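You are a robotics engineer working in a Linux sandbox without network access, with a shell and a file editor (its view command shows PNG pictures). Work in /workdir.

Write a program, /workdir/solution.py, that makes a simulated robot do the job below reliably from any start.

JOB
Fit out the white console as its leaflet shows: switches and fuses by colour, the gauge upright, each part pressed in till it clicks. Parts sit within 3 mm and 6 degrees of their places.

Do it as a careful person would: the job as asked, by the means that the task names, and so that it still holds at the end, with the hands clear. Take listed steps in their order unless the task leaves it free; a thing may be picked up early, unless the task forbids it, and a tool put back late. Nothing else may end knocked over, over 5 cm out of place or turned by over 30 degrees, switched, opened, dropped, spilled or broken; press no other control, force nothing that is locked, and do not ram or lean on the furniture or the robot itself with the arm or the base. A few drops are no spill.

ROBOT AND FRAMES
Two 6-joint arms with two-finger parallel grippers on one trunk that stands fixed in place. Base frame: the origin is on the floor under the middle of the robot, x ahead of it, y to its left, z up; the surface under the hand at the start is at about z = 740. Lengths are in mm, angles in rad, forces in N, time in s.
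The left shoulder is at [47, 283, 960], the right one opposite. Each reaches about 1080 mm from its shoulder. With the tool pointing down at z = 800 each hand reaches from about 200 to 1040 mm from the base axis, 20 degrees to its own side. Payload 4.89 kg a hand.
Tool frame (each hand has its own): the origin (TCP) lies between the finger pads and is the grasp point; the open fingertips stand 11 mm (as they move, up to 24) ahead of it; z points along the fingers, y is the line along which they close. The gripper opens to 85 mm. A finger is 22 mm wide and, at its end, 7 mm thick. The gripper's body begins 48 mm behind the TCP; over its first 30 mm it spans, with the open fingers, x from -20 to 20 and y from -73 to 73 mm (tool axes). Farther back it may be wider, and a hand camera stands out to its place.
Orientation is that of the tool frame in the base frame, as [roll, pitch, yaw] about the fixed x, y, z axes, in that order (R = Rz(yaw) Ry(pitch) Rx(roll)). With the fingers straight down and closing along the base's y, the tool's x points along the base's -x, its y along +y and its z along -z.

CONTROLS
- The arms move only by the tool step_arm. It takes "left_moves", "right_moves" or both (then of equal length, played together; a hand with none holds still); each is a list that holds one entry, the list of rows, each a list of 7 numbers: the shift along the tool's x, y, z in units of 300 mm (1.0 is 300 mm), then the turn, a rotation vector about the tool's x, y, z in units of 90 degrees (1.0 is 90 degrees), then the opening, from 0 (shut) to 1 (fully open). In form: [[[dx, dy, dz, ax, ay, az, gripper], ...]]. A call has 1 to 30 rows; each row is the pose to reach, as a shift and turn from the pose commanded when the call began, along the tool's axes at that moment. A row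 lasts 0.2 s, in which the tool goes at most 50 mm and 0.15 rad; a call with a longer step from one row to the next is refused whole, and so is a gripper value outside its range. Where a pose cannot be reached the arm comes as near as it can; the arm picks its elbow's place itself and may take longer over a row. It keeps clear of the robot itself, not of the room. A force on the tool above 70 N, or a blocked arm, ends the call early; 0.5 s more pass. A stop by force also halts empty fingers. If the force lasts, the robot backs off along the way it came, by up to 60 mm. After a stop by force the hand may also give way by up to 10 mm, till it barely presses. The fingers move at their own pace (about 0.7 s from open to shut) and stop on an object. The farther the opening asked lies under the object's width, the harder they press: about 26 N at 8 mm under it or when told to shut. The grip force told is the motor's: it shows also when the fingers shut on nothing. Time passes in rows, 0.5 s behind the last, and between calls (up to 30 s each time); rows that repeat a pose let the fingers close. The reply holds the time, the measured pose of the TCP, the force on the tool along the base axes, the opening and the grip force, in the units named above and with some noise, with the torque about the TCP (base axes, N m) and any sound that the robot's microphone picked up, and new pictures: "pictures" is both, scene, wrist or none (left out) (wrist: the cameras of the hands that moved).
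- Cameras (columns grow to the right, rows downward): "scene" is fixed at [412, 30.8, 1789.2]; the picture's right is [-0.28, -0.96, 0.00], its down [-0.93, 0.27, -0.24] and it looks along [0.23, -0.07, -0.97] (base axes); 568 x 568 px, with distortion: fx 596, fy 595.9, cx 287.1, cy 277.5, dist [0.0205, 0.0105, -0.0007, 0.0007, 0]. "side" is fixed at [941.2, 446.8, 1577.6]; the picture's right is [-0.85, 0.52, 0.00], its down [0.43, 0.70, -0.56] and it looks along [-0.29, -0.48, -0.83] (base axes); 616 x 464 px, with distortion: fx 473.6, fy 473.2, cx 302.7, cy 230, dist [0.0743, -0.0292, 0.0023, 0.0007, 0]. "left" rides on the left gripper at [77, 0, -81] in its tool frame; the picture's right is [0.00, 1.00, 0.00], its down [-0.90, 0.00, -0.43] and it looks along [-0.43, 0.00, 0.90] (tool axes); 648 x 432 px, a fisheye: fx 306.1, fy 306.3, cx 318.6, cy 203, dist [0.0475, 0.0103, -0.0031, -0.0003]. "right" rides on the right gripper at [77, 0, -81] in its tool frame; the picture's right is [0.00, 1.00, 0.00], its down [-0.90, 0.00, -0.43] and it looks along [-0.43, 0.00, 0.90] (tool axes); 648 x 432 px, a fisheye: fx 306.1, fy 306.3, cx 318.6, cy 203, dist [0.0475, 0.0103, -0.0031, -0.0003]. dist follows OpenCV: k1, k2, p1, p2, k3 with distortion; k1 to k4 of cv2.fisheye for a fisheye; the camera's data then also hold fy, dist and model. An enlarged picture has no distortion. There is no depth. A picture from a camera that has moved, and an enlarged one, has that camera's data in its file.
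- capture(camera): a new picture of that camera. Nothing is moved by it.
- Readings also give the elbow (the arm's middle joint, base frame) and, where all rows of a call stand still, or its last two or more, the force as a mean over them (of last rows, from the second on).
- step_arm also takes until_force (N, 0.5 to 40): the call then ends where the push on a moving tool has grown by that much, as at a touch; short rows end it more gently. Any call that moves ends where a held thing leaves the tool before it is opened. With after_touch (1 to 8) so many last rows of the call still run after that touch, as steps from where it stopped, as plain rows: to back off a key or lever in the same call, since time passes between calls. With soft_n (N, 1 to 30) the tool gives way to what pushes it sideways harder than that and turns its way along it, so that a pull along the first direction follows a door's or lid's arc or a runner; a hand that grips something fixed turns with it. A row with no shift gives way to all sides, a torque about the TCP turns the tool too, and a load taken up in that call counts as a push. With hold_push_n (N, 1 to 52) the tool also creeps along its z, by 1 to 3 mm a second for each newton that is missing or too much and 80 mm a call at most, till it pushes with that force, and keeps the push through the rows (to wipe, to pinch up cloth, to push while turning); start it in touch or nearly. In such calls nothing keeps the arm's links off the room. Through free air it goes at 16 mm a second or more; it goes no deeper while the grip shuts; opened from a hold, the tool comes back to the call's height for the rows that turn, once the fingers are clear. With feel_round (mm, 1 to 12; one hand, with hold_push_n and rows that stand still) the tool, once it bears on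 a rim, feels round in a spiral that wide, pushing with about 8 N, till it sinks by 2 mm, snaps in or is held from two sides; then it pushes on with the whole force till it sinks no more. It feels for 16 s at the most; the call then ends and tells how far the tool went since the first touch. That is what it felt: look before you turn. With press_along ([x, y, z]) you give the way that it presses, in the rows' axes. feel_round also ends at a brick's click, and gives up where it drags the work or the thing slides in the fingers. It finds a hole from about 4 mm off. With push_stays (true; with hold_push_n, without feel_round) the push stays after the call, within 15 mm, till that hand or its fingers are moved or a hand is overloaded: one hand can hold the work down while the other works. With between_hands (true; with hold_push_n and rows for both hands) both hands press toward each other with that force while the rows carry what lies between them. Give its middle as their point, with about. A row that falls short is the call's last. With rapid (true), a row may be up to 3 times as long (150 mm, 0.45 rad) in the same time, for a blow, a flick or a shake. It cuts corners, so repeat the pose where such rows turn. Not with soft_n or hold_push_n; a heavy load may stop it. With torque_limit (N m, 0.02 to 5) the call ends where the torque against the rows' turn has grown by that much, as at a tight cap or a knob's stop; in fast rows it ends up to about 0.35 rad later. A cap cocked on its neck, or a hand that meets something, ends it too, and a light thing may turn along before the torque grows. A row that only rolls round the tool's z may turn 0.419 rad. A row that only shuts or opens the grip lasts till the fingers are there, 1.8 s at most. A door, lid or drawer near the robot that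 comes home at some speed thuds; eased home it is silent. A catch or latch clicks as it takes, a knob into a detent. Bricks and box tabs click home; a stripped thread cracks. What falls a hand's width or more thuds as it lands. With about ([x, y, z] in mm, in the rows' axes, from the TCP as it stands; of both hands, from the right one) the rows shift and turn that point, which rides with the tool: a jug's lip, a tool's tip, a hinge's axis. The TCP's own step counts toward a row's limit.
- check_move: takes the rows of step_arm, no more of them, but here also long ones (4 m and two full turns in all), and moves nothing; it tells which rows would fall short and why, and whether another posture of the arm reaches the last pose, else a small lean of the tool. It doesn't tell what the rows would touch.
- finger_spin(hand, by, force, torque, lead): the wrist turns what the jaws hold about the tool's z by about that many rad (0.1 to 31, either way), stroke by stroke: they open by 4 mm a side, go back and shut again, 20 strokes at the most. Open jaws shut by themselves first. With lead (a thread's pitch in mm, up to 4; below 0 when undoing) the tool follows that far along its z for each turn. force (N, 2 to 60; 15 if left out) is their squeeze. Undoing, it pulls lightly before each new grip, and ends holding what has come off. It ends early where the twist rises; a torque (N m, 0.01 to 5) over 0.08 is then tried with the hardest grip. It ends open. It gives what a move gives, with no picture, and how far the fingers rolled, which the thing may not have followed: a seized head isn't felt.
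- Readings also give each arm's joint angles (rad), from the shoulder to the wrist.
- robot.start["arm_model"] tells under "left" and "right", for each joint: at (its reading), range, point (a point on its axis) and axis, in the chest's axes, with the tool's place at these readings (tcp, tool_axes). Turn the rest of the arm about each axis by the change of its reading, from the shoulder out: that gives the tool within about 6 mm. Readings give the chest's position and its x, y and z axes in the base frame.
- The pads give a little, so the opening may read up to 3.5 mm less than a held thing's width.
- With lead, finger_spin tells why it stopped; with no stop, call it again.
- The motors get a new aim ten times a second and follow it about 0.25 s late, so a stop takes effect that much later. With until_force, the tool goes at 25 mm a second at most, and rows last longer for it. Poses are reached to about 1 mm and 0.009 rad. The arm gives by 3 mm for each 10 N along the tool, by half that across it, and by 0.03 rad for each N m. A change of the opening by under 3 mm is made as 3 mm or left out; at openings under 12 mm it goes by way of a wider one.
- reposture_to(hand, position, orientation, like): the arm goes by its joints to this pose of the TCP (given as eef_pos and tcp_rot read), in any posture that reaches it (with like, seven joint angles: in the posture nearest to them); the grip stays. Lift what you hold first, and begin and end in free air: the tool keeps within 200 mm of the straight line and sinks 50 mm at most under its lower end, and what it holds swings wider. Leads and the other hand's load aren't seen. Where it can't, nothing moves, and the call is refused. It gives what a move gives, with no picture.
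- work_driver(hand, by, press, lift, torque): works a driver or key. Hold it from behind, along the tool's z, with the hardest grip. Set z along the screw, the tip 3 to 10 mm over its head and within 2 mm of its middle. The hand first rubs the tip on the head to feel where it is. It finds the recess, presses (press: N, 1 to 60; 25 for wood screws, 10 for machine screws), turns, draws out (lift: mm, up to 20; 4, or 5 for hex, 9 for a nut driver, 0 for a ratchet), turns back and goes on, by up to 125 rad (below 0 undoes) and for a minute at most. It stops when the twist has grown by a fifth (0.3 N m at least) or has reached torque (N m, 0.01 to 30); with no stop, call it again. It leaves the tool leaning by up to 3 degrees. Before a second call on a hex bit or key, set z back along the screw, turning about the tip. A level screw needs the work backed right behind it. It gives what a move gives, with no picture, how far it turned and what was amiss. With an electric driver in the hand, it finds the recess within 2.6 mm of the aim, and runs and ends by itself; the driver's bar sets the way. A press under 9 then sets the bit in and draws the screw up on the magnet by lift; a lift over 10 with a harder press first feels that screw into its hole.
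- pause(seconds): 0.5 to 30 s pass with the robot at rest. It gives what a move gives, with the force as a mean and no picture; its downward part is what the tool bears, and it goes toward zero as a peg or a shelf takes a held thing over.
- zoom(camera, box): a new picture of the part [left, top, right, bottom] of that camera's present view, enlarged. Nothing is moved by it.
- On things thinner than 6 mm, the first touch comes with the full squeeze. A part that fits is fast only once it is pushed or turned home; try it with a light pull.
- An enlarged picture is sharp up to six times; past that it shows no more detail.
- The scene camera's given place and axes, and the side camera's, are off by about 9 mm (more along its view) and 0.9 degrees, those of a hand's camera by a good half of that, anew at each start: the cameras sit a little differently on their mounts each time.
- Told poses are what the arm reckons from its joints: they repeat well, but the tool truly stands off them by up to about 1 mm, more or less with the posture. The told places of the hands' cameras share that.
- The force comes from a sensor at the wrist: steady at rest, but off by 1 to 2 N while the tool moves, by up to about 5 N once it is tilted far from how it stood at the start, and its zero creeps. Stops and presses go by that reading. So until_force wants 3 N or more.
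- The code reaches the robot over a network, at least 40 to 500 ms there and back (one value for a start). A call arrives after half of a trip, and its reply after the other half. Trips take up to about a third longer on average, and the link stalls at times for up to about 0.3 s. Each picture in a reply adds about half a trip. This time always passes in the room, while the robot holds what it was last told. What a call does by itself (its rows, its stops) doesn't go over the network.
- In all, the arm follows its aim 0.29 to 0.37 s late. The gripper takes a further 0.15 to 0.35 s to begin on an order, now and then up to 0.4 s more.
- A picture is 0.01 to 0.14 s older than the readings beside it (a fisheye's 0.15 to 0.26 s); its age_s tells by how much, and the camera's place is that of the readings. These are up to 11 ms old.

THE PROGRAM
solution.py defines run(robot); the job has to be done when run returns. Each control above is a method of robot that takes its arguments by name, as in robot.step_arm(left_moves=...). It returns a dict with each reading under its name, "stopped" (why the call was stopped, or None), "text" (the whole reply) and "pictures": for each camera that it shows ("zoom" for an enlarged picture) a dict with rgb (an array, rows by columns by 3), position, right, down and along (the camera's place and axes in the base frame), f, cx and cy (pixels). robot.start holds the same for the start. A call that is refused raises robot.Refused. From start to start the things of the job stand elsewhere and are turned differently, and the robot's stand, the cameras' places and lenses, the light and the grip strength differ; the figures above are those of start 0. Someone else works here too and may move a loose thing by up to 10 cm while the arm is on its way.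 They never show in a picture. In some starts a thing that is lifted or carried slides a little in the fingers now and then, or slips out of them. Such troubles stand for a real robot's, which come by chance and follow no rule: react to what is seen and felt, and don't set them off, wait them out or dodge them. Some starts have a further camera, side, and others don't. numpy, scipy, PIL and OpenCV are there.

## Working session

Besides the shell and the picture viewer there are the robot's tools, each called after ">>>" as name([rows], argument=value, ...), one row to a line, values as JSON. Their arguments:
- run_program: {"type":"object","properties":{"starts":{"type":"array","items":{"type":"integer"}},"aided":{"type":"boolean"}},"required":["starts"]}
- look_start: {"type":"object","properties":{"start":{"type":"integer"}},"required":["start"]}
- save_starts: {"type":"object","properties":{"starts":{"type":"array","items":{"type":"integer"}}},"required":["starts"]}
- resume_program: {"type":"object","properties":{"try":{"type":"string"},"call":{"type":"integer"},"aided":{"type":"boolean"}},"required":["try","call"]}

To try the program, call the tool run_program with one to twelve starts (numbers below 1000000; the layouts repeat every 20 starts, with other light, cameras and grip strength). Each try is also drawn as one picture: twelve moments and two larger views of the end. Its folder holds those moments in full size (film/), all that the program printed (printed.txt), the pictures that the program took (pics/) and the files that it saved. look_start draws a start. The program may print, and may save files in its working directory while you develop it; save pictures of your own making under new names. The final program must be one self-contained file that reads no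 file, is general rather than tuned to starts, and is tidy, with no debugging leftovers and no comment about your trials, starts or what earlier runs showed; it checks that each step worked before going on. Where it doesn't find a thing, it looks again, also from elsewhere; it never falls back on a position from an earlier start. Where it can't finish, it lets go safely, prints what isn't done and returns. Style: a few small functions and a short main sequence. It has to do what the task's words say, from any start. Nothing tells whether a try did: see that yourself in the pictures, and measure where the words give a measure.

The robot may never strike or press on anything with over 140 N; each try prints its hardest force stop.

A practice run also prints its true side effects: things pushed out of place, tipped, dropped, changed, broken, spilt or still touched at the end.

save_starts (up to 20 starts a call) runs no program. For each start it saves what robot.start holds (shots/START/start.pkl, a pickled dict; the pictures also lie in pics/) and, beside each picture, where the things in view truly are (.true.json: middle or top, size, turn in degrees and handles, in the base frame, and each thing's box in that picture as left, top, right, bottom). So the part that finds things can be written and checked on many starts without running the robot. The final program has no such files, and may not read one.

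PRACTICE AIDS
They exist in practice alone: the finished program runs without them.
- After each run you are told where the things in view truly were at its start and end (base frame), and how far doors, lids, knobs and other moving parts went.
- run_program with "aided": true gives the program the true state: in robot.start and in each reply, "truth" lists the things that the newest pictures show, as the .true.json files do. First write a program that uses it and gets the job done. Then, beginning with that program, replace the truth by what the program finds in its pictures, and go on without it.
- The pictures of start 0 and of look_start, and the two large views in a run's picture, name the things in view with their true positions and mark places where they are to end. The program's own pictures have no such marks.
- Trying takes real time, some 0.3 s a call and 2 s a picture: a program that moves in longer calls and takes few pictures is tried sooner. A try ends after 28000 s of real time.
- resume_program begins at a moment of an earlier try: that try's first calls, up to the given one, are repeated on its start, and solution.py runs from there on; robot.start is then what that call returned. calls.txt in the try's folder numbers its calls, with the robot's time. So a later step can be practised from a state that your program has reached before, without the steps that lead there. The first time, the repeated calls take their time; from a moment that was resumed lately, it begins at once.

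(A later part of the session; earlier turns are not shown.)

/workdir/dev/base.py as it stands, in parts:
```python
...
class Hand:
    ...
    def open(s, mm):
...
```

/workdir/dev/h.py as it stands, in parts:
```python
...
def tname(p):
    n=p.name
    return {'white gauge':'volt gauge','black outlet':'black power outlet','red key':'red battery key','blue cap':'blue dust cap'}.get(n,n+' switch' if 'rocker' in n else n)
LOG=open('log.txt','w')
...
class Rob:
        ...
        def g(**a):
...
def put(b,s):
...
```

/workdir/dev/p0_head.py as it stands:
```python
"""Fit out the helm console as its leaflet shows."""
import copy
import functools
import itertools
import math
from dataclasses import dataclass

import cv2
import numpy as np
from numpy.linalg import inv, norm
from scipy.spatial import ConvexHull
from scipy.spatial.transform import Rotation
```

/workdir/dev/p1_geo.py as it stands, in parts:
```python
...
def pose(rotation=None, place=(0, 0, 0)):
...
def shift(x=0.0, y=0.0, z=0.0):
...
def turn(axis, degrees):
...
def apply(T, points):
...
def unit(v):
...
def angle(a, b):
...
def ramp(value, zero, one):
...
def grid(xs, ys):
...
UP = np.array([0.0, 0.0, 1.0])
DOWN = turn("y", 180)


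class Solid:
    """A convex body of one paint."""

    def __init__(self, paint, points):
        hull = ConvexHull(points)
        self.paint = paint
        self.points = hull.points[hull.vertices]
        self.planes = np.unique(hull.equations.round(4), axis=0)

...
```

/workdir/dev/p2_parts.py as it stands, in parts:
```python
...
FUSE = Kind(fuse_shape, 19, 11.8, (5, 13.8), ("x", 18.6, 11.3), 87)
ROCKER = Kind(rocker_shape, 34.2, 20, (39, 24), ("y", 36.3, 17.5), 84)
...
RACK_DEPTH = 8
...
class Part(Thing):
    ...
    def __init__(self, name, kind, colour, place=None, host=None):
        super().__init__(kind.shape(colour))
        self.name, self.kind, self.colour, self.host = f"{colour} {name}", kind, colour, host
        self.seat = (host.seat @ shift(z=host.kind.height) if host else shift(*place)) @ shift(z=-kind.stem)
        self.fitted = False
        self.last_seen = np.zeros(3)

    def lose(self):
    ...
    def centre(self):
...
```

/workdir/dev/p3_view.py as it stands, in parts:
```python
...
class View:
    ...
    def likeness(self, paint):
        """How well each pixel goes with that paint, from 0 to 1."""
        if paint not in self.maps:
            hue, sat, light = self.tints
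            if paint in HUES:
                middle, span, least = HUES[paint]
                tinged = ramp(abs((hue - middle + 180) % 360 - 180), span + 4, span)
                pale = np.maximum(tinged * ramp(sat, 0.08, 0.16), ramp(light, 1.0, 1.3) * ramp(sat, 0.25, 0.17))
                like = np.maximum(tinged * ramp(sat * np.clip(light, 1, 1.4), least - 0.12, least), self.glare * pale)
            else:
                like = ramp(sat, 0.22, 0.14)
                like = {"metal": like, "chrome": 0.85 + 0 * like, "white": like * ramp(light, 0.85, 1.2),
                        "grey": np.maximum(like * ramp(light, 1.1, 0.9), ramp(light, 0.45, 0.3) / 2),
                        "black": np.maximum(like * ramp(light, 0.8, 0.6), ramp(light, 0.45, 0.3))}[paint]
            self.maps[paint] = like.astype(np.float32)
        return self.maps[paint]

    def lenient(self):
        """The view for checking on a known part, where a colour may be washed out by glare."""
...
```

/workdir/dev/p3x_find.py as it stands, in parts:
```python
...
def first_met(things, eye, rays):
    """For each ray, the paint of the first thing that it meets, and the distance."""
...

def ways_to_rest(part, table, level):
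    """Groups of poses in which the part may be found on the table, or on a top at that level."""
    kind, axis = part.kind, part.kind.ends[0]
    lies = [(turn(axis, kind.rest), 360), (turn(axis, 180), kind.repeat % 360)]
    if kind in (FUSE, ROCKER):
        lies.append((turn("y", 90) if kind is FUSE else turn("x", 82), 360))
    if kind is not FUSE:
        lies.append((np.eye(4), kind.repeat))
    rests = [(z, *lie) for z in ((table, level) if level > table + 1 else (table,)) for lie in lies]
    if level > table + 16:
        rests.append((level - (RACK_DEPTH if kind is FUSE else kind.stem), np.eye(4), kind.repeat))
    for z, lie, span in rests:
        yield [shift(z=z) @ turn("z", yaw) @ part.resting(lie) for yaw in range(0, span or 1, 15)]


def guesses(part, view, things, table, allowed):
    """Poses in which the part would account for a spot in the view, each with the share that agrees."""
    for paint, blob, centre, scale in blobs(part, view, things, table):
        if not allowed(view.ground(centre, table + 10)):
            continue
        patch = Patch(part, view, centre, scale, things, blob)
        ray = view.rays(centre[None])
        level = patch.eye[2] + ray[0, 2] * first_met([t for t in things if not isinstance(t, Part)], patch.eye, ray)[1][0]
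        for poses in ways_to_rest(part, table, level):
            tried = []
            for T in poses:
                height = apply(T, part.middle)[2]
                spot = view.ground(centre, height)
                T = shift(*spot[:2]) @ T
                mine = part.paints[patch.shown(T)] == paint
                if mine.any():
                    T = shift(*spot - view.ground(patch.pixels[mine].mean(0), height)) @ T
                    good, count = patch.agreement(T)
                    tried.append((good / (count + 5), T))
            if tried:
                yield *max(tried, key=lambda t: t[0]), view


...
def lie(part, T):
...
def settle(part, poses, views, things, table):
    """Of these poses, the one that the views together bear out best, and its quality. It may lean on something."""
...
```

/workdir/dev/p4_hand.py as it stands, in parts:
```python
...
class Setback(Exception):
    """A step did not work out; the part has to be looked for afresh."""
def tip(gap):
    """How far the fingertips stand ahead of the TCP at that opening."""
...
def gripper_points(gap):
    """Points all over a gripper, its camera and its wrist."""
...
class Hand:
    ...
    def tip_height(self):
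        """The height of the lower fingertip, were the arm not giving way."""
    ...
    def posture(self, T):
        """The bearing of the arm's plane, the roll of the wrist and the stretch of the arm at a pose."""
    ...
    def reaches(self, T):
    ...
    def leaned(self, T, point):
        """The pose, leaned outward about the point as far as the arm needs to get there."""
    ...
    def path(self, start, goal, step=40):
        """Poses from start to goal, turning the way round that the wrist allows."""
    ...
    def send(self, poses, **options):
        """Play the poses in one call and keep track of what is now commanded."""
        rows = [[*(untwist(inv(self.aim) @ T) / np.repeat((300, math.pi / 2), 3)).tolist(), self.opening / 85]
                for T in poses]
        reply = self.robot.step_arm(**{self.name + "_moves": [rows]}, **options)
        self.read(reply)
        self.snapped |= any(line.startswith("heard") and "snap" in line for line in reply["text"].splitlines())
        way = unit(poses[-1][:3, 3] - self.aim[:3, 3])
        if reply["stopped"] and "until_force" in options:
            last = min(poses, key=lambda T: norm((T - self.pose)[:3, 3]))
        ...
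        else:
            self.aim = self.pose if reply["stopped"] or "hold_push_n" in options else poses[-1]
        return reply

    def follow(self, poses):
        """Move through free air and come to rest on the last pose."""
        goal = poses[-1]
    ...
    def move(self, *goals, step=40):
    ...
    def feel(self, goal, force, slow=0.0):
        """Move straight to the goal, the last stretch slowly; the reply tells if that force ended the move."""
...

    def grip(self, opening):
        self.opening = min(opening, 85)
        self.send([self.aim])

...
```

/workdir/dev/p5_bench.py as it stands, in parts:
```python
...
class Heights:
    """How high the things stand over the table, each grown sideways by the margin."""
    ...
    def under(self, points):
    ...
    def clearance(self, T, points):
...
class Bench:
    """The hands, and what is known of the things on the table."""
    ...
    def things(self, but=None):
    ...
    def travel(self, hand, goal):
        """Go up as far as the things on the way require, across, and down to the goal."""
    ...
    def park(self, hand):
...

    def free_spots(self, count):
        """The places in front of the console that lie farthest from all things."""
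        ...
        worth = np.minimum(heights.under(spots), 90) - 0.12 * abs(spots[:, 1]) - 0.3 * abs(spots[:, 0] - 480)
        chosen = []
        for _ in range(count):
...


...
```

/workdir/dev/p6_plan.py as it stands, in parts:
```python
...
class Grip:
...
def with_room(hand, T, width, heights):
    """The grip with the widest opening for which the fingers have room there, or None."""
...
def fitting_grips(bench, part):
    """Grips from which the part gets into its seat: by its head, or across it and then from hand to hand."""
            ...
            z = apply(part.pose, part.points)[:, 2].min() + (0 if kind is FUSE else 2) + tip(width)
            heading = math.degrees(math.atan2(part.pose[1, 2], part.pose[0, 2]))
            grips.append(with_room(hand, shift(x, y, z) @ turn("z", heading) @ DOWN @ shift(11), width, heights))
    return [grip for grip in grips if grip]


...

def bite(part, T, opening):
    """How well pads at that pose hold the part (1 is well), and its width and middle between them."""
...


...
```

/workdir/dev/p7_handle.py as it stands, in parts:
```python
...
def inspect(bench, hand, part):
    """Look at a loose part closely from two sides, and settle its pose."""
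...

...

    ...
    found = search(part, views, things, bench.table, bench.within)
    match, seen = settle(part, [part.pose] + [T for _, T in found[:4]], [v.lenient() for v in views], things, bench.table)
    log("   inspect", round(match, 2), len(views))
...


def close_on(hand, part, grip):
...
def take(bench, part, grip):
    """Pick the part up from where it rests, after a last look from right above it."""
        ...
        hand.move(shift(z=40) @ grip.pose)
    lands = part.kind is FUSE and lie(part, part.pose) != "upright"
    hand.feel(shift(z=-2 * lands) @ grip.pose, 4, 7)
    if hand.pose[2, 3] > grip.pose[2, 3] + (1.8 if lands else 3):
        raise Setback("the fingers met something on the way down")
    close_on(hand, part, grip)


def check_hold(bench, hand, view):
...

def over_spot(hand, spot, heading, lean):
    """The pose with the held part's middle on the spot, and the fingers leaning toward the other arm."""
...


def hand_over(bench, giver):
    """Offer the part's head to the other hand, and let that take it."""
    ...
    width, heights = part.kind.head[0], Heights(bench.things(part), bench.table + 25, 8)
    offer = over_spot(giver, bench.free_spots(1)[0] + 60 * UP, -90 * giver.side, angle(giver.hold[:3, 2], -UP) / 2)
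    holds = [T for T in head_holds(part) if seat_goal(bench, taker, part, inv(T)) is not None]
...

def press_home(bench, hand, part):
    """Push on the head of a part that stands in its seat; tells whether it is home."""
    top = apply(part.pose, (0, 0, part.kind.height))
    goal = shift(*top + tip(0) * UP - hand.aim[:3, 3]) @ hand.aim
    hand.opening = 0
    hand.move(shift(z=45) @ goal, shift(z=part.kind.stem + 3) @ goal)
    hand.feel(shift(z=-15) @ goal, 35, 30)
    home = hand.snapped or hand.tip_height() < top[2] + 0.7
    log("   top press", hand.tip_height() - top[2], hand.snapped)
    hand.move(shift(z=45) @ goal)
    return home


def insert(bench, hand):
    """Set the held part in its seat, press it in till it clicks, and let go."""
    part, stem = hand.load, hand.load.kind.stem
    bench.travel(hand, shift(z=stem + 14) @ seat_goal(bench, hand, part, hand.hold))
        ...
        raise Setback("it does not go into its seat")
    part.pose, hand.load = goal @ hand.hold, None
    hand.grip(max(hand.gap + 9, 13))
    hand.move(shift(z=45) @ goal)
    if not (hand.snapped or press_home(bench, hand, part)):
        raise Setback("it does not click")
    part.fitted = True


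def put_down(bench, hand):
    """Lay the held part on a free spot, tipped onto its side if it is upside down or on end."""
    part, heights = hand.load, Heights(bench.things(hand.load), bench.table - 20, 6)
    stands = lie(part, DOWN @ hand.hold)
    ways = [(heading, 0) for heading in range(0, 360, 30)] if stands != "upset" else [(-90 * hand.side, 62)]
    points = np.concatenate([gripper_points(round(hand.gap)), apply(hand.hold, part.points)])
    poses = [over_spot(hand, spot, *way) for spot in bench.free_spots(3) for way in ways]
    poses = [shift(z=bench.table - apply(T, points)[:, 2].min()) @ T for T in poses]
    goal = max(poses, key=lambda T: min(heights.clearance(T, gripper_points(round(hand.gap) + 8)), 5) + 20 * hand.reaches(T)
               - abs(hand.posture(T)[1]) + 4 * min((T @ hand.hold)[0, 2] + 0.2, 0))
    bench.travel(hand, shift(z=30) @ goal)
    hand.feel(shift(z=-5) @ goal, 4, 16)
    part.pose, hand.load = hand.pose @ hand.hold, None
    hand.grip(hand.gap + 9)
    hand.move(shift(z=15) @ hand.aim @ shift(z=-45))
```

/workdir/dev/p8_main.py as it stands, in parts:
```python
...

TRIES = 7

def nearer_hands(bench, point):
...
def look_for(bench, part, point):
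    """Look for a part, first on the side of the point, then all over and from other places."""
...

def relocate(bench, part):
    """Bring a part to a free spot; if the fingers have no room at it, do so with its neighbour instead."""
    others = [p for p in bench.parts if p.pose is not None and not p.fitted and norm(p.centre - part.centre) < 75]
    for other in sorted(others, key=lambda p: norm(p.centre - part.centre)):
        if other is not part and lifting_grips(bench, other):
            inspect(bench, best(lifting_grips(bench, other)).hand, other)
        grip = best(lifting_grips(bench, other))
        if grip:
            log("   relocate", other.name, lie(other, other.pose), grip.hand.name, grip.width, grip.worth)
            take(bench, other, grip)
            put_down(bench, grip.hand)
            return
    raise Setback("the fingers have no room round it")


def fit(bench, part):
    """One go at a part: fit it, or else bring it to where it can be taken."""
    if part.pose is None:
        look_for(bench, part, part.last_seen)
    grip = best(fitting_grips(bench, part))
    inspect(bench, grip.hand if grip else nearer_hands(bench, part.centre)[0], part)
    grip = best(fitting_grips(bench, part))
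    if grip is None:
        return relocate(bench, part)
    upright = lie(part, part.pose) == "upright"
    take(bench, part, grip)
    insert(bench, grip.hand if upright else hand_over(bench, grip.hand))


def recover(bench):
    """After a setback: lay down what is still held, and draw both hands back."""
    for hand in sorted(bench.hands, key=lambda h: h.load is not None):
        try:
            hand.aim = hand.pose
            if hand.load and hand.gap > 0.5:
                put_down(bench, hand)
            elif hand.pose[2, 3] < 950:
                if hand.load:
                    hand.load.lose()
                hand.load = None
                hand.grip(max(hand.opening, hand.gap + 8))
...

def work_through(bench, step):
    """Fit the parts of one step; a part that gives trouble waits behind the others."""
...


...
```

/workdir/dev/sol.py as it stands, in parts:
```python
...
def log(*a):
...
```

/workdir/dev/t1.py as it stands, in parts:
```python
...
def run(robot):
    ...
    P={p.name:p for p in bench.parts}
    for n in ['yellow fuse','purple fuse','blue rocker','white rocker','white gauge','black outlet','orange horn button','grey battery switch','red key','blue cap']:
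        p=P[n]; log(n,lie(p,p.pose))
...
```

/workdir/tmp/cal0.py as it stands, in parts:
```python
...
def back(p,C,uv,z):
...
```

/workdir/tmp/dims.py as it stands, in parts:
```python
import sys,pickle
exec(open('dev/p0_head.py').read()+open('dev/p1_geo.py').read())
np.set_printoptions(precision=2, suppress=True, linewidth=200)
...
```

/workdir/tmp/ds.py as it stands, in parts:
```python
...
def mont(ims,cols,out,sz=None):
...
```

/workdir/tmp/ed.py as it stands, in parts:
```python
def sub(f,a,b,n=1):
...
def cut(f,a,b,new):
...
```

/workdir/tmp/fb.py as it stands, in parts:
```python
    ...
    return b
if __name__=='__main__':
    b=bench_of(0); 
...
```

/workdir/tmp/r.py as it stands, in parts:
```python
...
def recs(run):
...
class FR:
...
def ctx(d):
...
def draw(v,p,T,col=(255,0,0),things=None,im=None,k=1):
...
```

```bash
cd /workdir; sed -n '403,411p' runs/012_start38/calls.txt; grep -n -A8 'black outlet' runs/012_start38/log.txt | cut -c1-120; cd tmp; python - <<'E'
from r import *
ims=[]
for d in recs('012_start38'):
    if d['n'] in (66,69,208,400,405,410,411,412,413,414) or 64<d['n']<70 or 398<d['n']<406 or d['fn']=='insert' and 'horn' in d['part']:
        b,p,v=ctx(d); ims+=[draw(v,p,p.pose)]; print(d['n'],d['fn'],d['part'],d['truth'].get('black power outlet'))
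for d in recs('012_start35'):
    if d['n'] in (59,75,314,422,492) :
        b,p,v=ctx(d); ims+=[draw(v,p,p.pose)]; print(d['n'],d['fn'],d['part'],d['truth'].get(tname(p)))
mont(ims,5,'m.png',320)
E
```

```text
403 914.6 s step_arm
404 918.5 s step_arm
405 918.5 s zoom
406 920.2 s step_arm
407 923.5 s step_arm
408 926.7 s step_arm
409 928.9 s step_arm
410 930.5 s step_arm
411 933.4 s step_arm
77:[394] t=894.7 black outlet ('upright', array([ 873.15, -347.98,  756.65]))
78-   inspect 0.92 2
79-   first stop [0.25 0.25 1.24] [-0.1 -0.2  0.8]
80-   press [ 1.45  0.25 -3.46] [ 0.5 -1.1 17.4] True
81-      [409] 928.9 None ['heard: pop']
82-[410] t=930.5 orange horn button ('upright', array([ 723.95, -223.8 ,  758.1 ]))
83-   inspect 0.97 2
84-   first stop [-0.08 -0.52  1.22] [-0.4 -0.1  1.4]
85-   press [-0.38 -0.22 -0.18] [-7.7 -3.  24.4] True
66 inspect purple fuse {'name': 'black power outlet', 'centre': [873.0, -348.0, 756.0], 'size': [36.0, 34.0, 32.0], 'yaw': -16.0, 'tilt': 0, 'foot_top_z': [740.0, 772.0]}
68 take purple fuse {'name': 'black power outlet', 'centre': [873.0, -348.0, 756.0], 'size': [36.0, 34.0, 32.0], 'yaw': -16.0, 'tilt': 0, 'foot_top_z': [740.0, 772.0]}
208 inspect purple fuse {'name': 'black power outlet', 'centre': [873.0, -348.0, 756.0], 'size': [36.0, 34.0, 32.0], 'yaw': -16.0, 'tilt': 0, 'foot_top_z': [740.0, 772.0]}
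399 inspect black outlet {'name': 'black power outlet', 'centre': [873.0, -348.0, 756.0], 'size': [36.0, 34.0, 32.0], 'yaw': -16.0, 'tilt': 0, 'foot_top_z': [740.0, 772.0]}
401 take black outlet {'name': 'black power outlet', 'centre': [873.0, -348.0, 756.0], 'size': [36.0, 34.0, 32.0], 'yaw': -16.0, 'tilt': 0, 'foot_top_z': [740.0, 772.0]}
405 insert black outlet {'name': 'black power outlet', 'centre': [787.0, 10.0, 810.0], 'size': [36.0, 34.0, 32.0], 'yaw': 2.0, 'tilt': 0, 'foot_top_z': [794.0, 826.0]}
412 inspect orange horn button {'name': 'black power outlet', 'centre': [788.0, 10.0, 777.0], 'size': [36.0, 34.0, 32.0], 'yaw': 4.0, 'tilt': 0, 'foot_top_z': [761.0, 793.0]}
414 inspect orange horn button {'name': 'black power outlet', 'centre': [788.0, 10.0, 777.0], 'size': [36.0, 34.0, 32.0], 'yaw': 4.0, 'tilt': 0, 'foot_top_z': [761.0, 793.0]}
420 insert orange horn button {'name': 'black power outlet', 'centre': [788.0, 10.0, 777.0], 'size': [36.0, 34.0, 32.0], 'yaw': 4.0, 'tilt': 0, 'foot_top_z': [761.0, 793.0]}
59 inspect purple fuse {'name': 'purple fuse', 'centre': [827.0, 292.0, 742.0], 'size': [19.0, 5.0, 19.0], 'yaw': -89.0, 'tilt': 87, 'foot_top_z': [739.0, 745.0]}
75 inspect blue fuse {'name': 'blue fuse', 'centre': [989.0, 377.0, 742.0], 'size': [19.0, 5.0, 19.0], 'yaw': -110.0, 'tilt': 87, 'foot_top_z': [739.0, 745.0]}
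314 insert white rocker {'name': 'white rocker switch', 'centre': [684.0, 197.0, 810.0], 'size': [24.0, 42.0, 34.0], 'yaw': -90.0, 'tilt': 1, 'foot_top_z': [792.0, 827.0]}
422 insert white rocker {'name': 'white rocker switch', 'centre': [684.0, 197.0, 810.0], 'size': [24.0, 42.0, 34.0], 'yaw': -90.0, 'tilt': 1, 'foot_top_z': [793.0, 828.0]}
492 take yellow rocker {'name': 'yellow rocker switch', 'centre': [460.0, -67.0, 760.0], 'size': [24.0, 42.0, 34.0], 'yaw': 179.0, 'tilt': 81, 'foot_top_z': [737.0, 784.0]}
```

View /workdir/tmp/m.png

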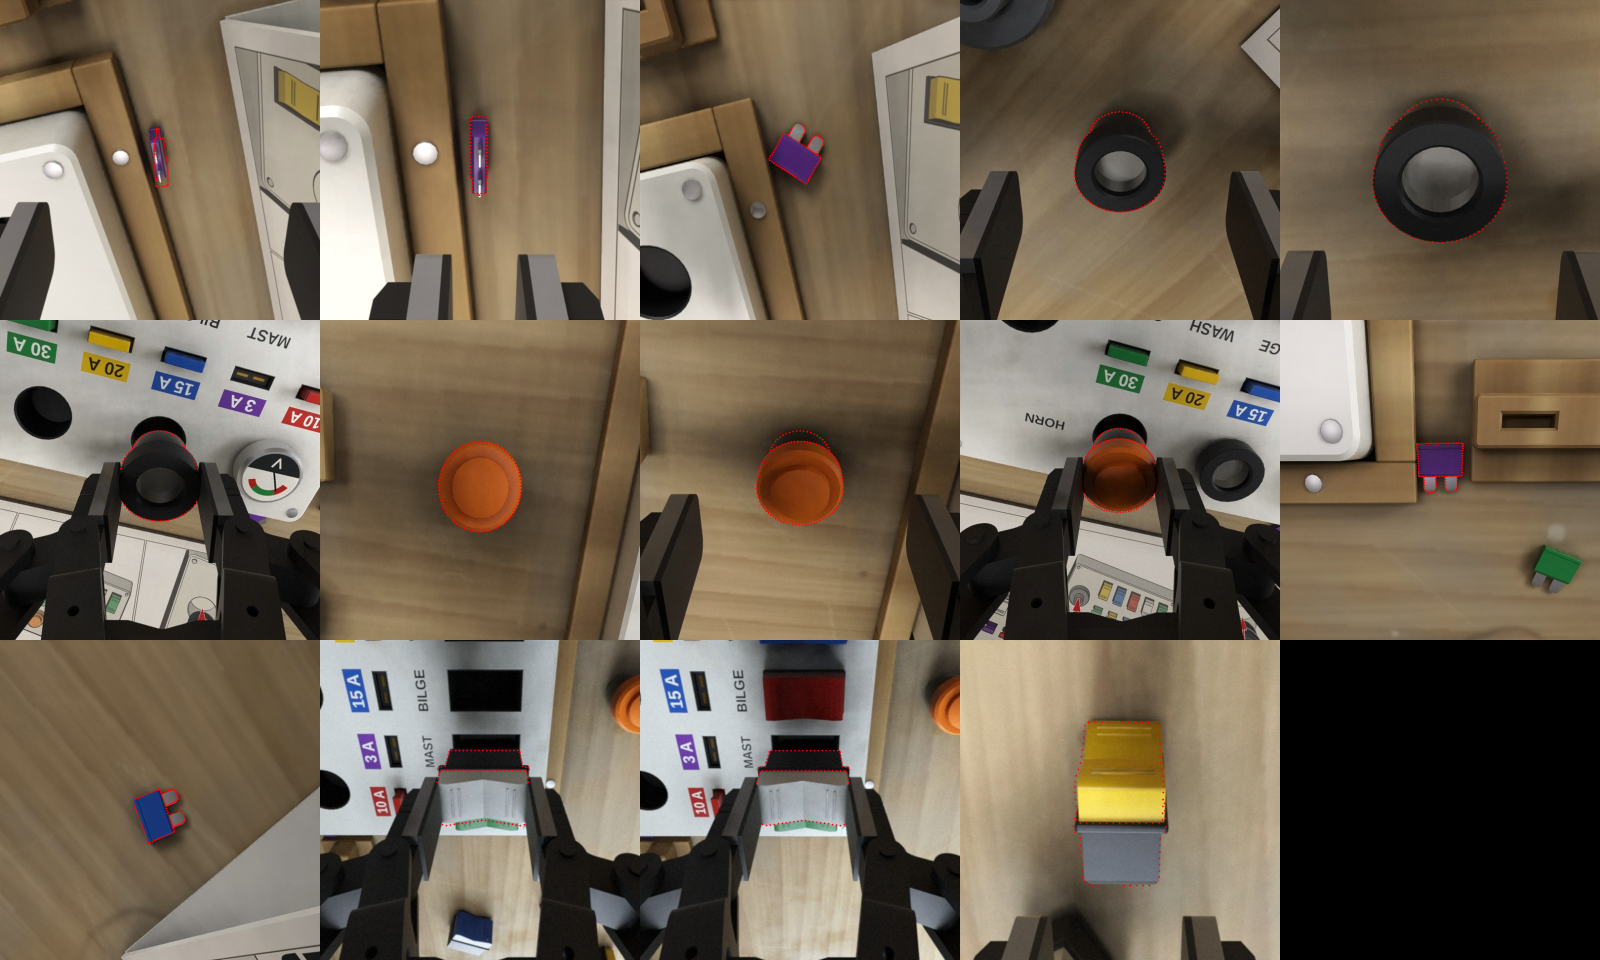

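```bash
cd /workdir
cd tmp; python - <<'E'
from ed import *
import pickle
print([ (h['name'],h.get('width')) for h in pickle.load(open('/workdir/runs/012_start38/c75.pkl','rb'))['hands']])
# lenient neutrals
cut('p3_view.py',"""                like = ramp(sat, 0.22, 0.14)
""","            self.maps[paint] =","""                pale = ramp(sat, 0.22, 0.14)
                like = {"metal": pale, "chrome": 0.85 + 0 * pale, "white": pale * ramp(light, 0.85, 1.2),
                        "grey": np.maximum(pale * ramp(light, 1.1, 0.9), ramp(light, 0.45, 0.3) / 2),
                        "black": np.maximum(pale * ramp(light, 0.8, 0.6), ramp(light, 0.45, 0.3))}[paint]
                pale = pale * (ramp(light, 0.4, 0.6) if paint == "white" else ramp(light, 1.3, 1.0))
""")
sub('p3_view.py',"like = np.maximum(tinged * ramp(sat * np.clip(light, 1, 1.4), least - 0.12, least), self.glare * pale)","like = tinged * ramp(sat * np.clip(light, 1, 1.4), least - 0.12, least)")
sub('p3_view.py',"self.maps[paint] = like.astype(np.float32)","self.maps[paint] = np.maximum(like, self.glare * pale).astype(np.float32)")
# levels
sub('p3x_find.py','''def ways_to_rest(part, table, level):
    """Groups of poses in which the part may be found on the table, or on a top at that level."""''','''def ways_to_rest(part, table, levels):
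    """Groups of poses in which the part may be found on the table, or on or in a top at one of these levels."""''')
cut('p3x_find.py',"    rests = [(z, *lie) for z in ((table, level)","    for z, lie, span in rests","""    rests = [(z, *lie) for z in [table] + [z for z in levels if z > table + 1] for lie in lies]
    rests += [(z - (RACK_DEPTH if kind is FUSE else kind.stem), np.eye(4), kind.repeat) for z in levels if z > table + 16]
""")
cut('p3x_find.py',"        level = patch.eye[2]","            tried = []","""        bases = ([t for t in things if not isinstance(t, Part)], [t for t in things if getattr(t, "fitted", True)])
        levels = {patch.eye[2] + ray[0, 2] * first_met(base, patch.eye, ray)[1][0] for base in bases}
        for poses in ways_to_rest(part, table, levels):
""")
# hand
sub('p4_hand.py',"""        self.snapped |= any(line.startswith("heard") and "snap" in line for line in reply["text"].splitlines())
""","""        for sound in re.findall("snap|pop", "".join(re.findall("^heard:.*", reply["text"], re.M))):
            self.snapped = sound == "snap"
""")
sub('p4_hand.py',"""else poses[-1]
        return reply
""","""else poses[-1]
        if self.load and "left the tool" in (reply["stopped"] or ""):
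            raise Setback("it has slipped out of the fingers")
        return reply
""")
sub('p0_head.py',"import math\n","import math\nimport re\n")
sub('p1_geo.py','''DOWN = turn("y", 180)
''','''DOWN = turn("y", 180)


def tilted(heading, lean=0):
    """A tool that points down, turned to the heading and leaned about the line along which it closes."""
    return turn("z", heading) @ DOWN @ turn("y", lean)


def heading_of(direction):
    return math.degrees(math.atan2(direction[1], direction[0]))
''')
# bench
cut('p5_bench.py',"    def free_spots(","        chosen = []",'''    def room(self, points, but):
        """How far each point lies from the nearest thing."""
        heights = Heights(self.things(but), self.table, 0)
        heights.map = cv2.distanceTransform((heights.map < self.table + 1).astype(np.uint8), cv2.DIST_L2, 3)
        return heights.under(points)

    def free_spots(self, part, count):
        """The places in front of the console that have the most room for the part."""
        spots = apply(self.console.pose, grid(np.arange(-220, 221, 10.0), np.arange(-270, -159, 10.0))).reshape(-1, 3)
        worth = np.minimum(self.room(spots, part), 90) - 0.12 * abs(spots[:, 1]) - 0.3 * abs(spots[:, 0] - 480)
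''')
sub('p7_handle.py',"bench.free_spots(1)[0]","bench.free_spots(part, 1)[0]")
# plan
sub('p6_plan.py','''            heading = math.degrees(math.atan2(part.pose[1, 2], part.pose[0, 2]))
            grips.append(with_room(hand, shift(x, y, z) @ turn("z", heading) @ DOWN @ shift(11), width, heights))''','''            grips.append(with_room(hand, shift(x, y, z) @ tilted(heading_of(part.pose[:3, 2])) @ shift(11), width, heights))''')
cut('p6_plan.py',"def bite(",None,'''def unrest(part, T):
    """By how many degrees that attitude is off standing upright or lying flat."""
    standing = angle(T[:3, 2], UP)
    if part.kind.repeat != 180:
        return min(standing, abs(standing - 90))
    return min(standing, 90 - abs(90 - angle(T[:3, "yx".index(part.kind.ends[0])], UP)))


def bite(part, T, opening):
    """How well pads at that pose hold the part (1 is well), and its width and middle between them."""
    x, y, z = apply(inv(T) @ part.pose, part.filling).T
    between = (abs(x) < 11) & (z < tip(opening))
    if not between.any():
        return 0, 0, 0
    low, high = y[between].min(), y[between].max()
    sides = [between & (abs(y - end) < 1.3) for end in (low, high)]
    facing = min(x[s].max() for s in sides) - max(x[s].min() for s in sides)
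    depth = min(tip(opening) - z[s].min() for s in sides)
    return min(facing / 3.5, depth / 3.5, facing * depth / 36, (high - low) - 2.5, 1), high - low, (low + high) / 2


def approaches(bench, point, headings):
    """Hands and tool poses, straight or leaning, with the lowest of the fingertips' edges on the point."""
    for hand, heading, lean in itertools.product(bench.hands, headings, (0, 12, -12, 24, -24)):
        T = shift(*point) @ tilted(heading, lean) @ shift(7 * np.sign(lean), 0, -tip(0))
        T = T if hand.reaches(T) else hand.leaned(T, point)
        if hand.reaches(T) and angle(T[:3, 2], -UP) < 26:
            _, roll, stretch = hand.posture(T)
            yield hand, T, -stretch / 200 - abs(roll) / 3 - angle(T[:3, 2], -UP) / 10


def lifting_grips(bench, part):
    """Any grips that lift the part."""
    heights, grips = Heights(bench.things(part), bench.table, 1), []
    axes = part.pose[:3, :2 if part.kind is FUSE else 3].T
    headings = [heading_of(axis) + t for axis in axes if abs(axis[2]) < 0.6 for t in (90, -90)]
    if part.kind.repeat != 180:
        headings = range(0, 360, 30) if abs(part.pose[2, 2]) > 0.9 else [heading_of(part.pose[:3, 2]) + t for t in (0, 180)]
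    point = np.r_[part.centre[:2], apply(part.pose, part.points)[:, 2].max() - 27]
    for (hand, T, ease), offset in itertools.product(approaches(bench, point, headings), (0, 4, -4, 8, -8, 12, -12)):
        T = shift(*offset * unit(T[:3, 0] * (1, 1, 0))) @ T
        _, width, middle = bite(part, T, 20)
        for margin in (4, 2):
            opening, at = max(width + 2 * margin, 12), T @ shift(y=middle)
            at = shift(z=max(0, (0 if part.kind is FUSE else 2) - heights.clearance(at, gripper_points(round(opening))))) @ at
            hold, held, _ = bite(part, at, opening)
            if hold > 0.5 and hand.reaches(at):
                rest = min(unrest(part, tilted(0, lean) @ inv(at) @ part.pose) for lean in (-24, 0, 24, 62))
                grips.append(Grip(hand, at, held, opening, ease + 8 * hold + margin / 2 - abs(offset) / 8 - rest / 10))
    return grips


def drags(bench, part):
    """Ways to draw the part into the open with shut fingertips on it: worth, hand, first and last pose."""
    heights, body = Heights(bench.things(part), bench.table - 10, 0), apply(part.pose, part.filling)
    top = np.r_[body[body[:, 2] > np.median(body[:, 2]), :2].mean(0), body[:, 2].max()]
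    core = part.centre + (body - part.centre) * (0.75, 0.75, 1) + UP
    ways = np.array([far * turn("z", a)[:3, 0] for a in range(0, 360, 15) for far in (20, 45)])
    shares, found = (0.25, 0.5, 0.75, 1), []
    gains = np.minimum(bench.room(part.centre + ways, part), 50) - ways[:, 0] / 5
    ways = [(gain, way) for gain, way in zip(gains, ways) if all(heights.clearance(shift(*way * t), core) > 0 for t in shares)]
    for (hand, T, ease), aside in itertools.product(approaches(bench, top, range(0, 360, 30)), ((0, 0), (5, 0), (-5, 0), (0, 4), (0, -4))):
        T = T @ shift(*aside)
        T = shift(z=top[2] - apply(T, gripper_points(0))[:, 2].min()) @ T
        for gain, way in sorted(ways, key=lambda w: -w[0])[:6] if heights.clearance(T, gripper_points(3)) > 0 else ():
            if all(heights.clearance(shift(*way * t) @ T, gripper_points(3)) > 0 for t in shares) and hand.reaches(shift(*way) @ T):
                found.append((gain / 4 + 2 * ease - norm(aside) / 2, hand, T, shift(*way) @ T))
                break
    return found


def best(grips):
    return max(grips, key=lambda grip: grip.worth, default=None)
''')
# handle
cut('p7_handle.py',"def over_spot(","def hand_over",'''def over_spot(hand, spot, T):
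    """The tool's pose, turned like T, with the held part's middle on the spot."""
    return shift(*spot - apply(T @ hand.hold, hand.load.middle)) @ T


''')
sub('p7_handle.py',"-90 * giver.side, angle(giver.hold[:3, 2], -UP) / 2)","tilted(-90 * giver.side, -angle(giver.hold[:3, 2], -UP) / 2))")
sub('p7_handle.py',"""    match, seen = settle(part, [part.pose] + [T for _, T in found[:4]],""","""    poses = [part.pose] + [T for _, T in found[:4]]
    seat = bench.console.pose @ part.seat
    if norm((part.pose - seat)[:2, 3]) < 30:
        poses += [seat @ shift(z=z) for z in (1.5, part.kind.stem - 2.5)]
    match, seen = settle(part, poses,""")
sub('p7_handle.py',"""    part.pose, hand.load = goal @ hand.hold, None
    hand.grip""","""    hand.aim = shift(z=hand.pose[2, 3] - hand.aim[2, 3] - 1.5) @ hand.aim
    hand.send([hand.aim] * 2) if False else None
    part.pose, hand.load = goal @ hand.hold, None
    hand.grip""")
sub('p7_handle.py',"""    hand.aim = shift(z=hand.pose[2, 3] - hand.aim[2, 3] - 1.5) @ hand.aim
    hand.send([hand.aim] * 2) if False else None
    part.pose, hand.load = goal @ hand.hold, None
""","""    part.pose, hand.load = goal @ hand.hold, None
    hand.ease()
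""")
sub('p4_hand.py',"    def grip(self",'''    def ease(self):
        """Take nearly all of a downward push off the work."""
        self.send([shift(z=max(0, self.pose[2, 3] - self.aim[2, 3] - 1.5)) @ self.aim])

    def grip(self''')
cut('p7_handle.py',"def press_home","def insert",'''def press_home(bench, hand, part):
    """Push on the head of a part that stands in its seat, till it clicks or is found to be home."""
    top = apply(bench.console.pose @ part.seat, (0, 0, part.kind.height - (3 if part.kind is ROCKER else 0)))
    goal = min((shift(*top + tip(0) * UP) @ tilted(heading) for heading in (90, -90)), key=lambda T: abs(hand.posture(T)[1]))
    goal = goal if hand.reaches(goal) else hand.leaned(goal, top)
    hand.opening, hand.snapped = 0, False
    bench.travel(hand, shift(z=part.kind.stem + 8) @ goal)
    hand.feel(shift(z=-12) @ goal, 35, 25)
    proud = hand.tip_height() - top[2]
    log("   top press", proud, hand.snapped, hand.force)
    hand.move(shift(z=45) @ goal)
    if not (hand.snapped or proud < 0.8):
        raise Setback("it does not click")


''')
sub('p7_handle.py',"""    if not (hand.snapped or press_home(bench, hand, part)):
        raise Setback("it does not click")
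    part.fitted = True
""","""    if not hand.snapped:
        press_home(bench, hand, part)
""")
cut('p7_handle.py',"def put_down",None,'''def put_down(bench, hand):
    """Lay the held part on a free spot, tipped over if it would else be upside down or on end."""
    part, heights = hand.load, Heights(bench.things(hand.load), bench.table - 20, 6)
    turns = [tilted(heading, lean) for heading in range(0, 360, 30) for lean in (0, 12, -12, 24, -24)]
    turns += [tilted(90 * hand.side, lean) for lean in (43, 62)]
    points = np.concatenate([gripper_points(round(hand.gap)), apply(hand.hold, part.points)])
    poses = [over_spot(hand, spot, T) for spot in bench.free_spots(part, 3) for T in turns]
    poses = [shift(z=bench.table - apply(T, points)[:, 2].min()) @ T for T in poses]

    def worth(T):
        room = min(heights.clearance(T, gripper_points(round(hand.gap) + 9)), 5)
        head_away = min((T @ hand.hold)[0, 2] + 0.2, 0)
        return (room + 30 * hand.reaches(T) - abs(hand.posture(T)[1]) + 4 * head_away
                - max(unrest(part, T @ hand.hold), 10) / 4 - angle(T[:3, 2], -UP) / 20)

    goal = max(poses, key=worth)
    bench.travel(hand, shift(z=30) @ goal)
    hand.feel(shift(z=-5) @ goal, 4, 16)
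    hand.load = None
    hand.grip(hand.gap + 9)
    hand.move(shift(z=15) @ hand.aim @ shift(z=-45))


def drag(bench, part, hand, start, end):
    """Draw the part along with the fingertips on it."""
    bench.park(hand.other)
    hand.opening = 0
    bench.travel(hand, shift(z=20) @ start)
    hand.feel(shift(z=-6) @ start, 3, 14)
    end = shift(z=hand.aim[2, 3] - end[2, 3]) @ end
    hand.send([hand.aim] * 3 + hand.path(hand.aim, end, 4) + [end] * 2, hold_push_n=4)
    part.pose = shift(*(hand.pose - start)[:2, 3]) @ part.pose
    hand.move(shift(z=40) @ hand.aim)
''')
cut('p8_main.py',"def relocate(","def work_through",'''def relocate(bench, part):
    """Bring a part to where the fingers have room: lift it, or drag it where that cannot be done."""
    grip = best(lifting_grips(bench, part))
    ways = drags(bench, part) if grip is None or part.balks % 2 else []
    if ways:
        log("   drag", lie(part, part.pose), [(w[1].name, w[2][:3, 2], (w[3] - w[2])[:3, 3]) for w in [max(ways, key=lambda way: way[0])]])
        part.balks = 0
        drag(bench, part, *max(ways, key=lambda way: way[0])[1:])
    elif grip:
        log("   relocate", lie(part, part.pose), grip.hand.name, round(grip.width, 1), round(grip.worth, 1), grip.pose[:3, 2])
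        take(bench, part, grip)
        put_down(bench, grip.hand)
    else:
        raise Setback("the fingers have no room round it")


def stands_in_seat(bench, part):
    off = inv(bench.console.pose @ part.seat) @ part.pose
    turned = abs(math.remainder(heading_of(off[:3, 0]), part.kind.repeat or 1))
    return norm(off[:2, 3]) < 2.5 and off[2, 3] < part.kind.stem - 1 and angle(off[:3, 2], UP) < 8 and turned < 5


def fit(bench, part):
    """One go at a part: fit it, or else bring it to where it can be taken."""
    if part.pose is None:
        look_for(bench, part, part.last_seen)
    grip = best(fitting_grips(bench, part))
    hand = grip.hand if grip else nearer_hands(bench, part.centre)[0]
    inspect(bench, hand, part)
    grip = best(fitting_grips(bench, part))
    if stands_in_seat(bench, part):
        press_home(bench, hand, part)
    elif grip is None or part.balks % 2:
        return relocate(bench, part)
    else:
        upright = lie(part, part.pose) == "upright"
        take(bench, part, grip)
        insert(bench, grip.hand if upright else hand_over(bench, grip.hand))
    part.fitted = True


def withdraw(bench, hand):
    """Lay down what the hand still holds, or else open it and draw it back."""
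    hand.aim = hand.pose
    hand.send([hand.aim] * 3)
    if hand.load and hand.gap > 0.5:
        return put_down(bench, hand)
    part, hand.load = hand.load, None
    if part:
        part.pose = shift(z=-Heights(bench.things(part), bench.table, 0).clearance(part.pose, part.points)) @ part.pose
    if hand.pose[2, 3] < 950:
        hand.grip(max(hand.opening, hand.gap + 8))
        hand.move(hand.aim @ shift(z=-45))


def recover(bench):
    """After a setback, bring both hands back empty, the empty one first."""
    for hand in sorted(bench.hands, key=lambda h: h.load is not None):
        for _ in range(3):
            try:
                withdraw(bench, hand)
                bench.park(hand)
                break
            except (Setback, bench.robot.Refused) as setback:
                print(f"{hand.name} hand: {setback}")


''')
sub('p8_main.py',"TRIES = 7","TRIES = 9")
sub('p2_parts.py',"        self.fitted = False\n","        self.fitted = False\n        self.balks = 0              # how often in a row the fingers failed to take it\n")
sub('p7_handle.py',"""    lands = part.kind""","""    part.balks += 1
    lands = part.kind""")
sub('p7_handle.py',"""on the way down")
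    close_on(hand, part, grip)
""","""on the way down")
    close_on(hand, part, grip)
    part.balks = 0
""")
E
../dev/build.sh; cat > p1.py <<'E'
from r import *
def load(run,n):
    d=pickle.load(open(glob.glob(f'/workdir/runs/{run}*/c{n}.pkl')[0],'rb')); b=Bench(FR); put(b,d['state']); return b,{p.name:p for p in b.parts}
def show(b,p):
    t=time.time(); F=best(fitting_grips(b,p)); G=lifting_grips(b,p); g=best(G); t1=time.time(); D=drags(b,p); t2=time.time()
    print(p.name,lie(p,p.pose),p.centre,'fit',F and F.hand.name,'| lift',len(G),g and (g.hand.name,round(g.width,1),round(g.worth,1),g.pose[:3,2],g.opening),f'{t1-t:.1f}s')
    if D: w=max(D,key=lambda w:w[0]); print('     drag',len(D),w[1].name,w[2][:3,2],(w[3]-w[2])[:3,3],f'{t2-t1:.1f}s')
    else: print('     NO DRAG')
if __name__=='__main__':
  for run,n,name in [('012_start35',170,'purple fuse'),('012_start35',178,'blue fuse'),('012_start35',45,'red fuse'),('012_start35',678,'blue cap'),('012_start38',206,'purple fuse'),('012_start38',62,'purple fuse'),('012_start38',62,'yellow fuse'),('012_start38',62,'blue fuse'),('012_start21',217,'green rocker')]:
    b,P=load(run,n); show(b,P[name])
  for run,n in [('012_start35',492),('012_start21',181),('012_start21',180),('012_start21',182),('012_start38',68)]:
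    for d in recs(run):
        if d['n']==n and d['fn']=='take': b,p,v=ctx(d); show(b,p)
E
python p1.py; python q1.py 012_start35 | grep -E "rocker|outlet|battery|gauge" | cut -c1-110 | head -24
```

```text
[('left', 1.0), ('right', None)]
purple fuse lying [827.17 292.25 741.95] fit None | lift 0 None 0.1s
     NO DRAG
blue fuse lying [988.76 376.42 741.96] fit None | lift 0 None 0.1s
     drag 18 left [ 0.07 -0.2  -0.98] [-38.97  22.5    0.  ] 0.2s
red fuse lying [942.93 382.36 741.95] fit None | lift 16 ('left', np.float64(19.0), np.float64(4.2), array([ 0.2 , -0.04, -0.98]), np.float64(27.00000045119406)) 0.1s
     drag 94 left [ 0. -0. -1.] [-43.47  11.65   0.  ] 0.3s
blue cap upright [ 894.96 -132.33  749.55] fit None | lift 868 ('right', np.float64(27.1), np.float64(6.1), array([ 0.,  0., -1.]), np.float64(35.13439483976153)) 1.1s
     drag 416 right [ 0.  0. -1.] [-45.   0.   0.] 0.5s
purple fuse lying [854.21 108.4  742.75] fit None | lift 0 None 0.1s
     drag 61 left [ 0.  0. -1.] [11.65 43.47  0.  ] 0.3s
purple fuse upset [847.75  85.23 750.1 ] fit None | lift 96 ('left', np.float64(5.0), np.float64(2.9), array([ 0.,  0., -1.]), np.float64(13.000005542190106)) 0.2s
     drag 291 left [ 0.  0. -1.] [38.97 22.5   0.  ] 1.2s
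yellow fuse lying [781.91 313.37 742.75] fit None | lift 14 ('left', np.float64(19.0), np.float64(5.1), array([ 0.,  0., -1.]), np.float64(27.00000030713511)) 0.1s
     drag 92 left [ 0.21  0.   -0.98] [-31.82  31.82   0.  ] 0.3s
blue fuse lying [768.   256.69 742.75] fit None | lift 46 ('left', np.float64(19.0), np.float64(6.6), array([ 0.,  0., -1.]), np.float64(27.00000015897593)) 0.1s
     drag 468 left [ 0.  0. -1.] [-43.47 -11.65   0.  ] 0.5s
green rocker lying [596.09 155.28 752.32] fit None | lift 207 ('left', np.float64(34.0), np.float64(6.5), array([-0., -0., -1.]), np.float64(42.03673906586093)) 0.3s
     drag 566 left [ 0.  0. -1.] [-31.82  31.82   0.  ] 0.6s
yellow rocker upset [459.54 -66.83 760.01] fit None | lift 484 ('right', np.float64(23.8), np.float64(5.7), array([ 0.  ,  0.21, -0.98]), np.float64(31.80005240393077)) 0.5s
     drag 550 right [ 0.  0. -1.] [-45.   0.   0.] 0.6s
green fuse lying [676.93 219.91 744.93] fit None | lift 0 None 0.1s
     drag 516 left [ 0.  0. -1.] [-45.   0.   0.] 0.5s
purple fuse upset [846.87  84.8  750.1 ] fit None | lift 16 ('left', np.float64(19.0), np.float64(3.1), array([ 0.21, -0.02, -0.98]), np.float64(27.000001163371657)) 0.2s
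     drag 289 left [ 0.  0. -1.] [38.97 22.5   0.  ] 1.3s
297 take white rocker   (0.96, 0.2) x2.5 (0.96, 0.2) x7 (0.96, 0.2) z3 (0.01, 39.8) r15 (0.96, 0.2)
326 take red rocker     (0.98, 0.2) x2.5 (0.98, 0.2) x7 (0.98, 0.2) z3 (0.05, 39.8) r15 (0.98, 0.2)
358 take blue rocker    (0.95, 0.4) x2.5 (0.95, 0.4) x7 (0.39, 7.0) z3 (0.02, 39.7) r15 (0.95, 0.5)
389 take yellow rocker  (0.95, 0.7) x2.5 (0.95, 0.7) x7 (0.95, 0.7) z3 (0.01, 41.5) r15 (0.95, 0.7)
418 take white rocker   (0.72, 0.6) x2.5 (0.72, 0.6) x7 (0.54, 5.1) z3 (0.24, 40.3) r15 (0.72, 0.6)
433 take yellow rocker  (0.89, 0.3) x2.5 (0.89, 0.3) x7 (0.64, 1.5) z3 (0.0, 40.0) r15 (0.9, 0.3)
448 take white rocker   (0.78, 0.1) x2.5 (0.79, 0.1) x7 (0.54, 4.7) z3 (0.0, 41.4) r15 (0.78, 0.1)
471 take white rocker   (0.77, 0.5) x2.5 (0.77, 0.5) x7 (0.53, 4.3) z3 (0.0, 41.8) r15 (0.77, 0.4)
492 take yellow rocker  (0.61, 0.5) x2.5 (0.61, 0.5) x7 (0.61, 0.5) z3 (0.0, 40.0) r15 (0.61, 0.5)
503 take white rocker   (0.78, 0.3) x2.5 (0.78, 0.3) x7 (0.53, 4.7) z3 (0.19, 41.7) r15 (0.78, 0.3)
526 take yellow rocker  (0.62, 0.5) x2.5 (0.62, 0.5) x7 (0.62, 0.5) z3 (0.0, 40.0) r15 (0.63, 0.5)
535 take white rocker   (0.74, 0.1) x2.5 (0.74, 0.1) x7 (0.53, 4.8) z3 (0.19, 41.6) r15 (0.74, 0.1)
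557 take yellow rocker  (0.62, 0.2) x2.5 (0.62, 0.2) x7 (0.62, 0.2) z3 (0.0, 40.0) r15 (0.62, 0.2)
566 take white rocker   (0.75, 0.1) x2.5 (0.75, 0.1) x7 (0.53, 4.7) z3 (0.19, 41.5) r15 (0.75, 0.1)
584 take yellow rocker  (0.64, 0.1) x2.5 (0.64, 0.1) x7 (0.64, 0.1) z3 (0.0, 40.0) r15 (0.64, 0.1)
593 take white gauge    (0.82, 0.4) x2.5 (0.82, 0.4) x7 (0.41, 4.7) z3 (0.02, 39.3) r15 (0.81, 0.4)
608 take black outlet   (0.78, 0.3) x2.5 (0.79, 0.3) x7 (0.79, 0.2) z3 (0.04, 30.4) r15 (0.78, 0.2)
640 take grey battery s (0.84, 0.3) x2.5 (0.84, 0.3) x7 (0.84, 0.3) z3 (0.03, 39.5) r15 (0.84, 0.3)
```

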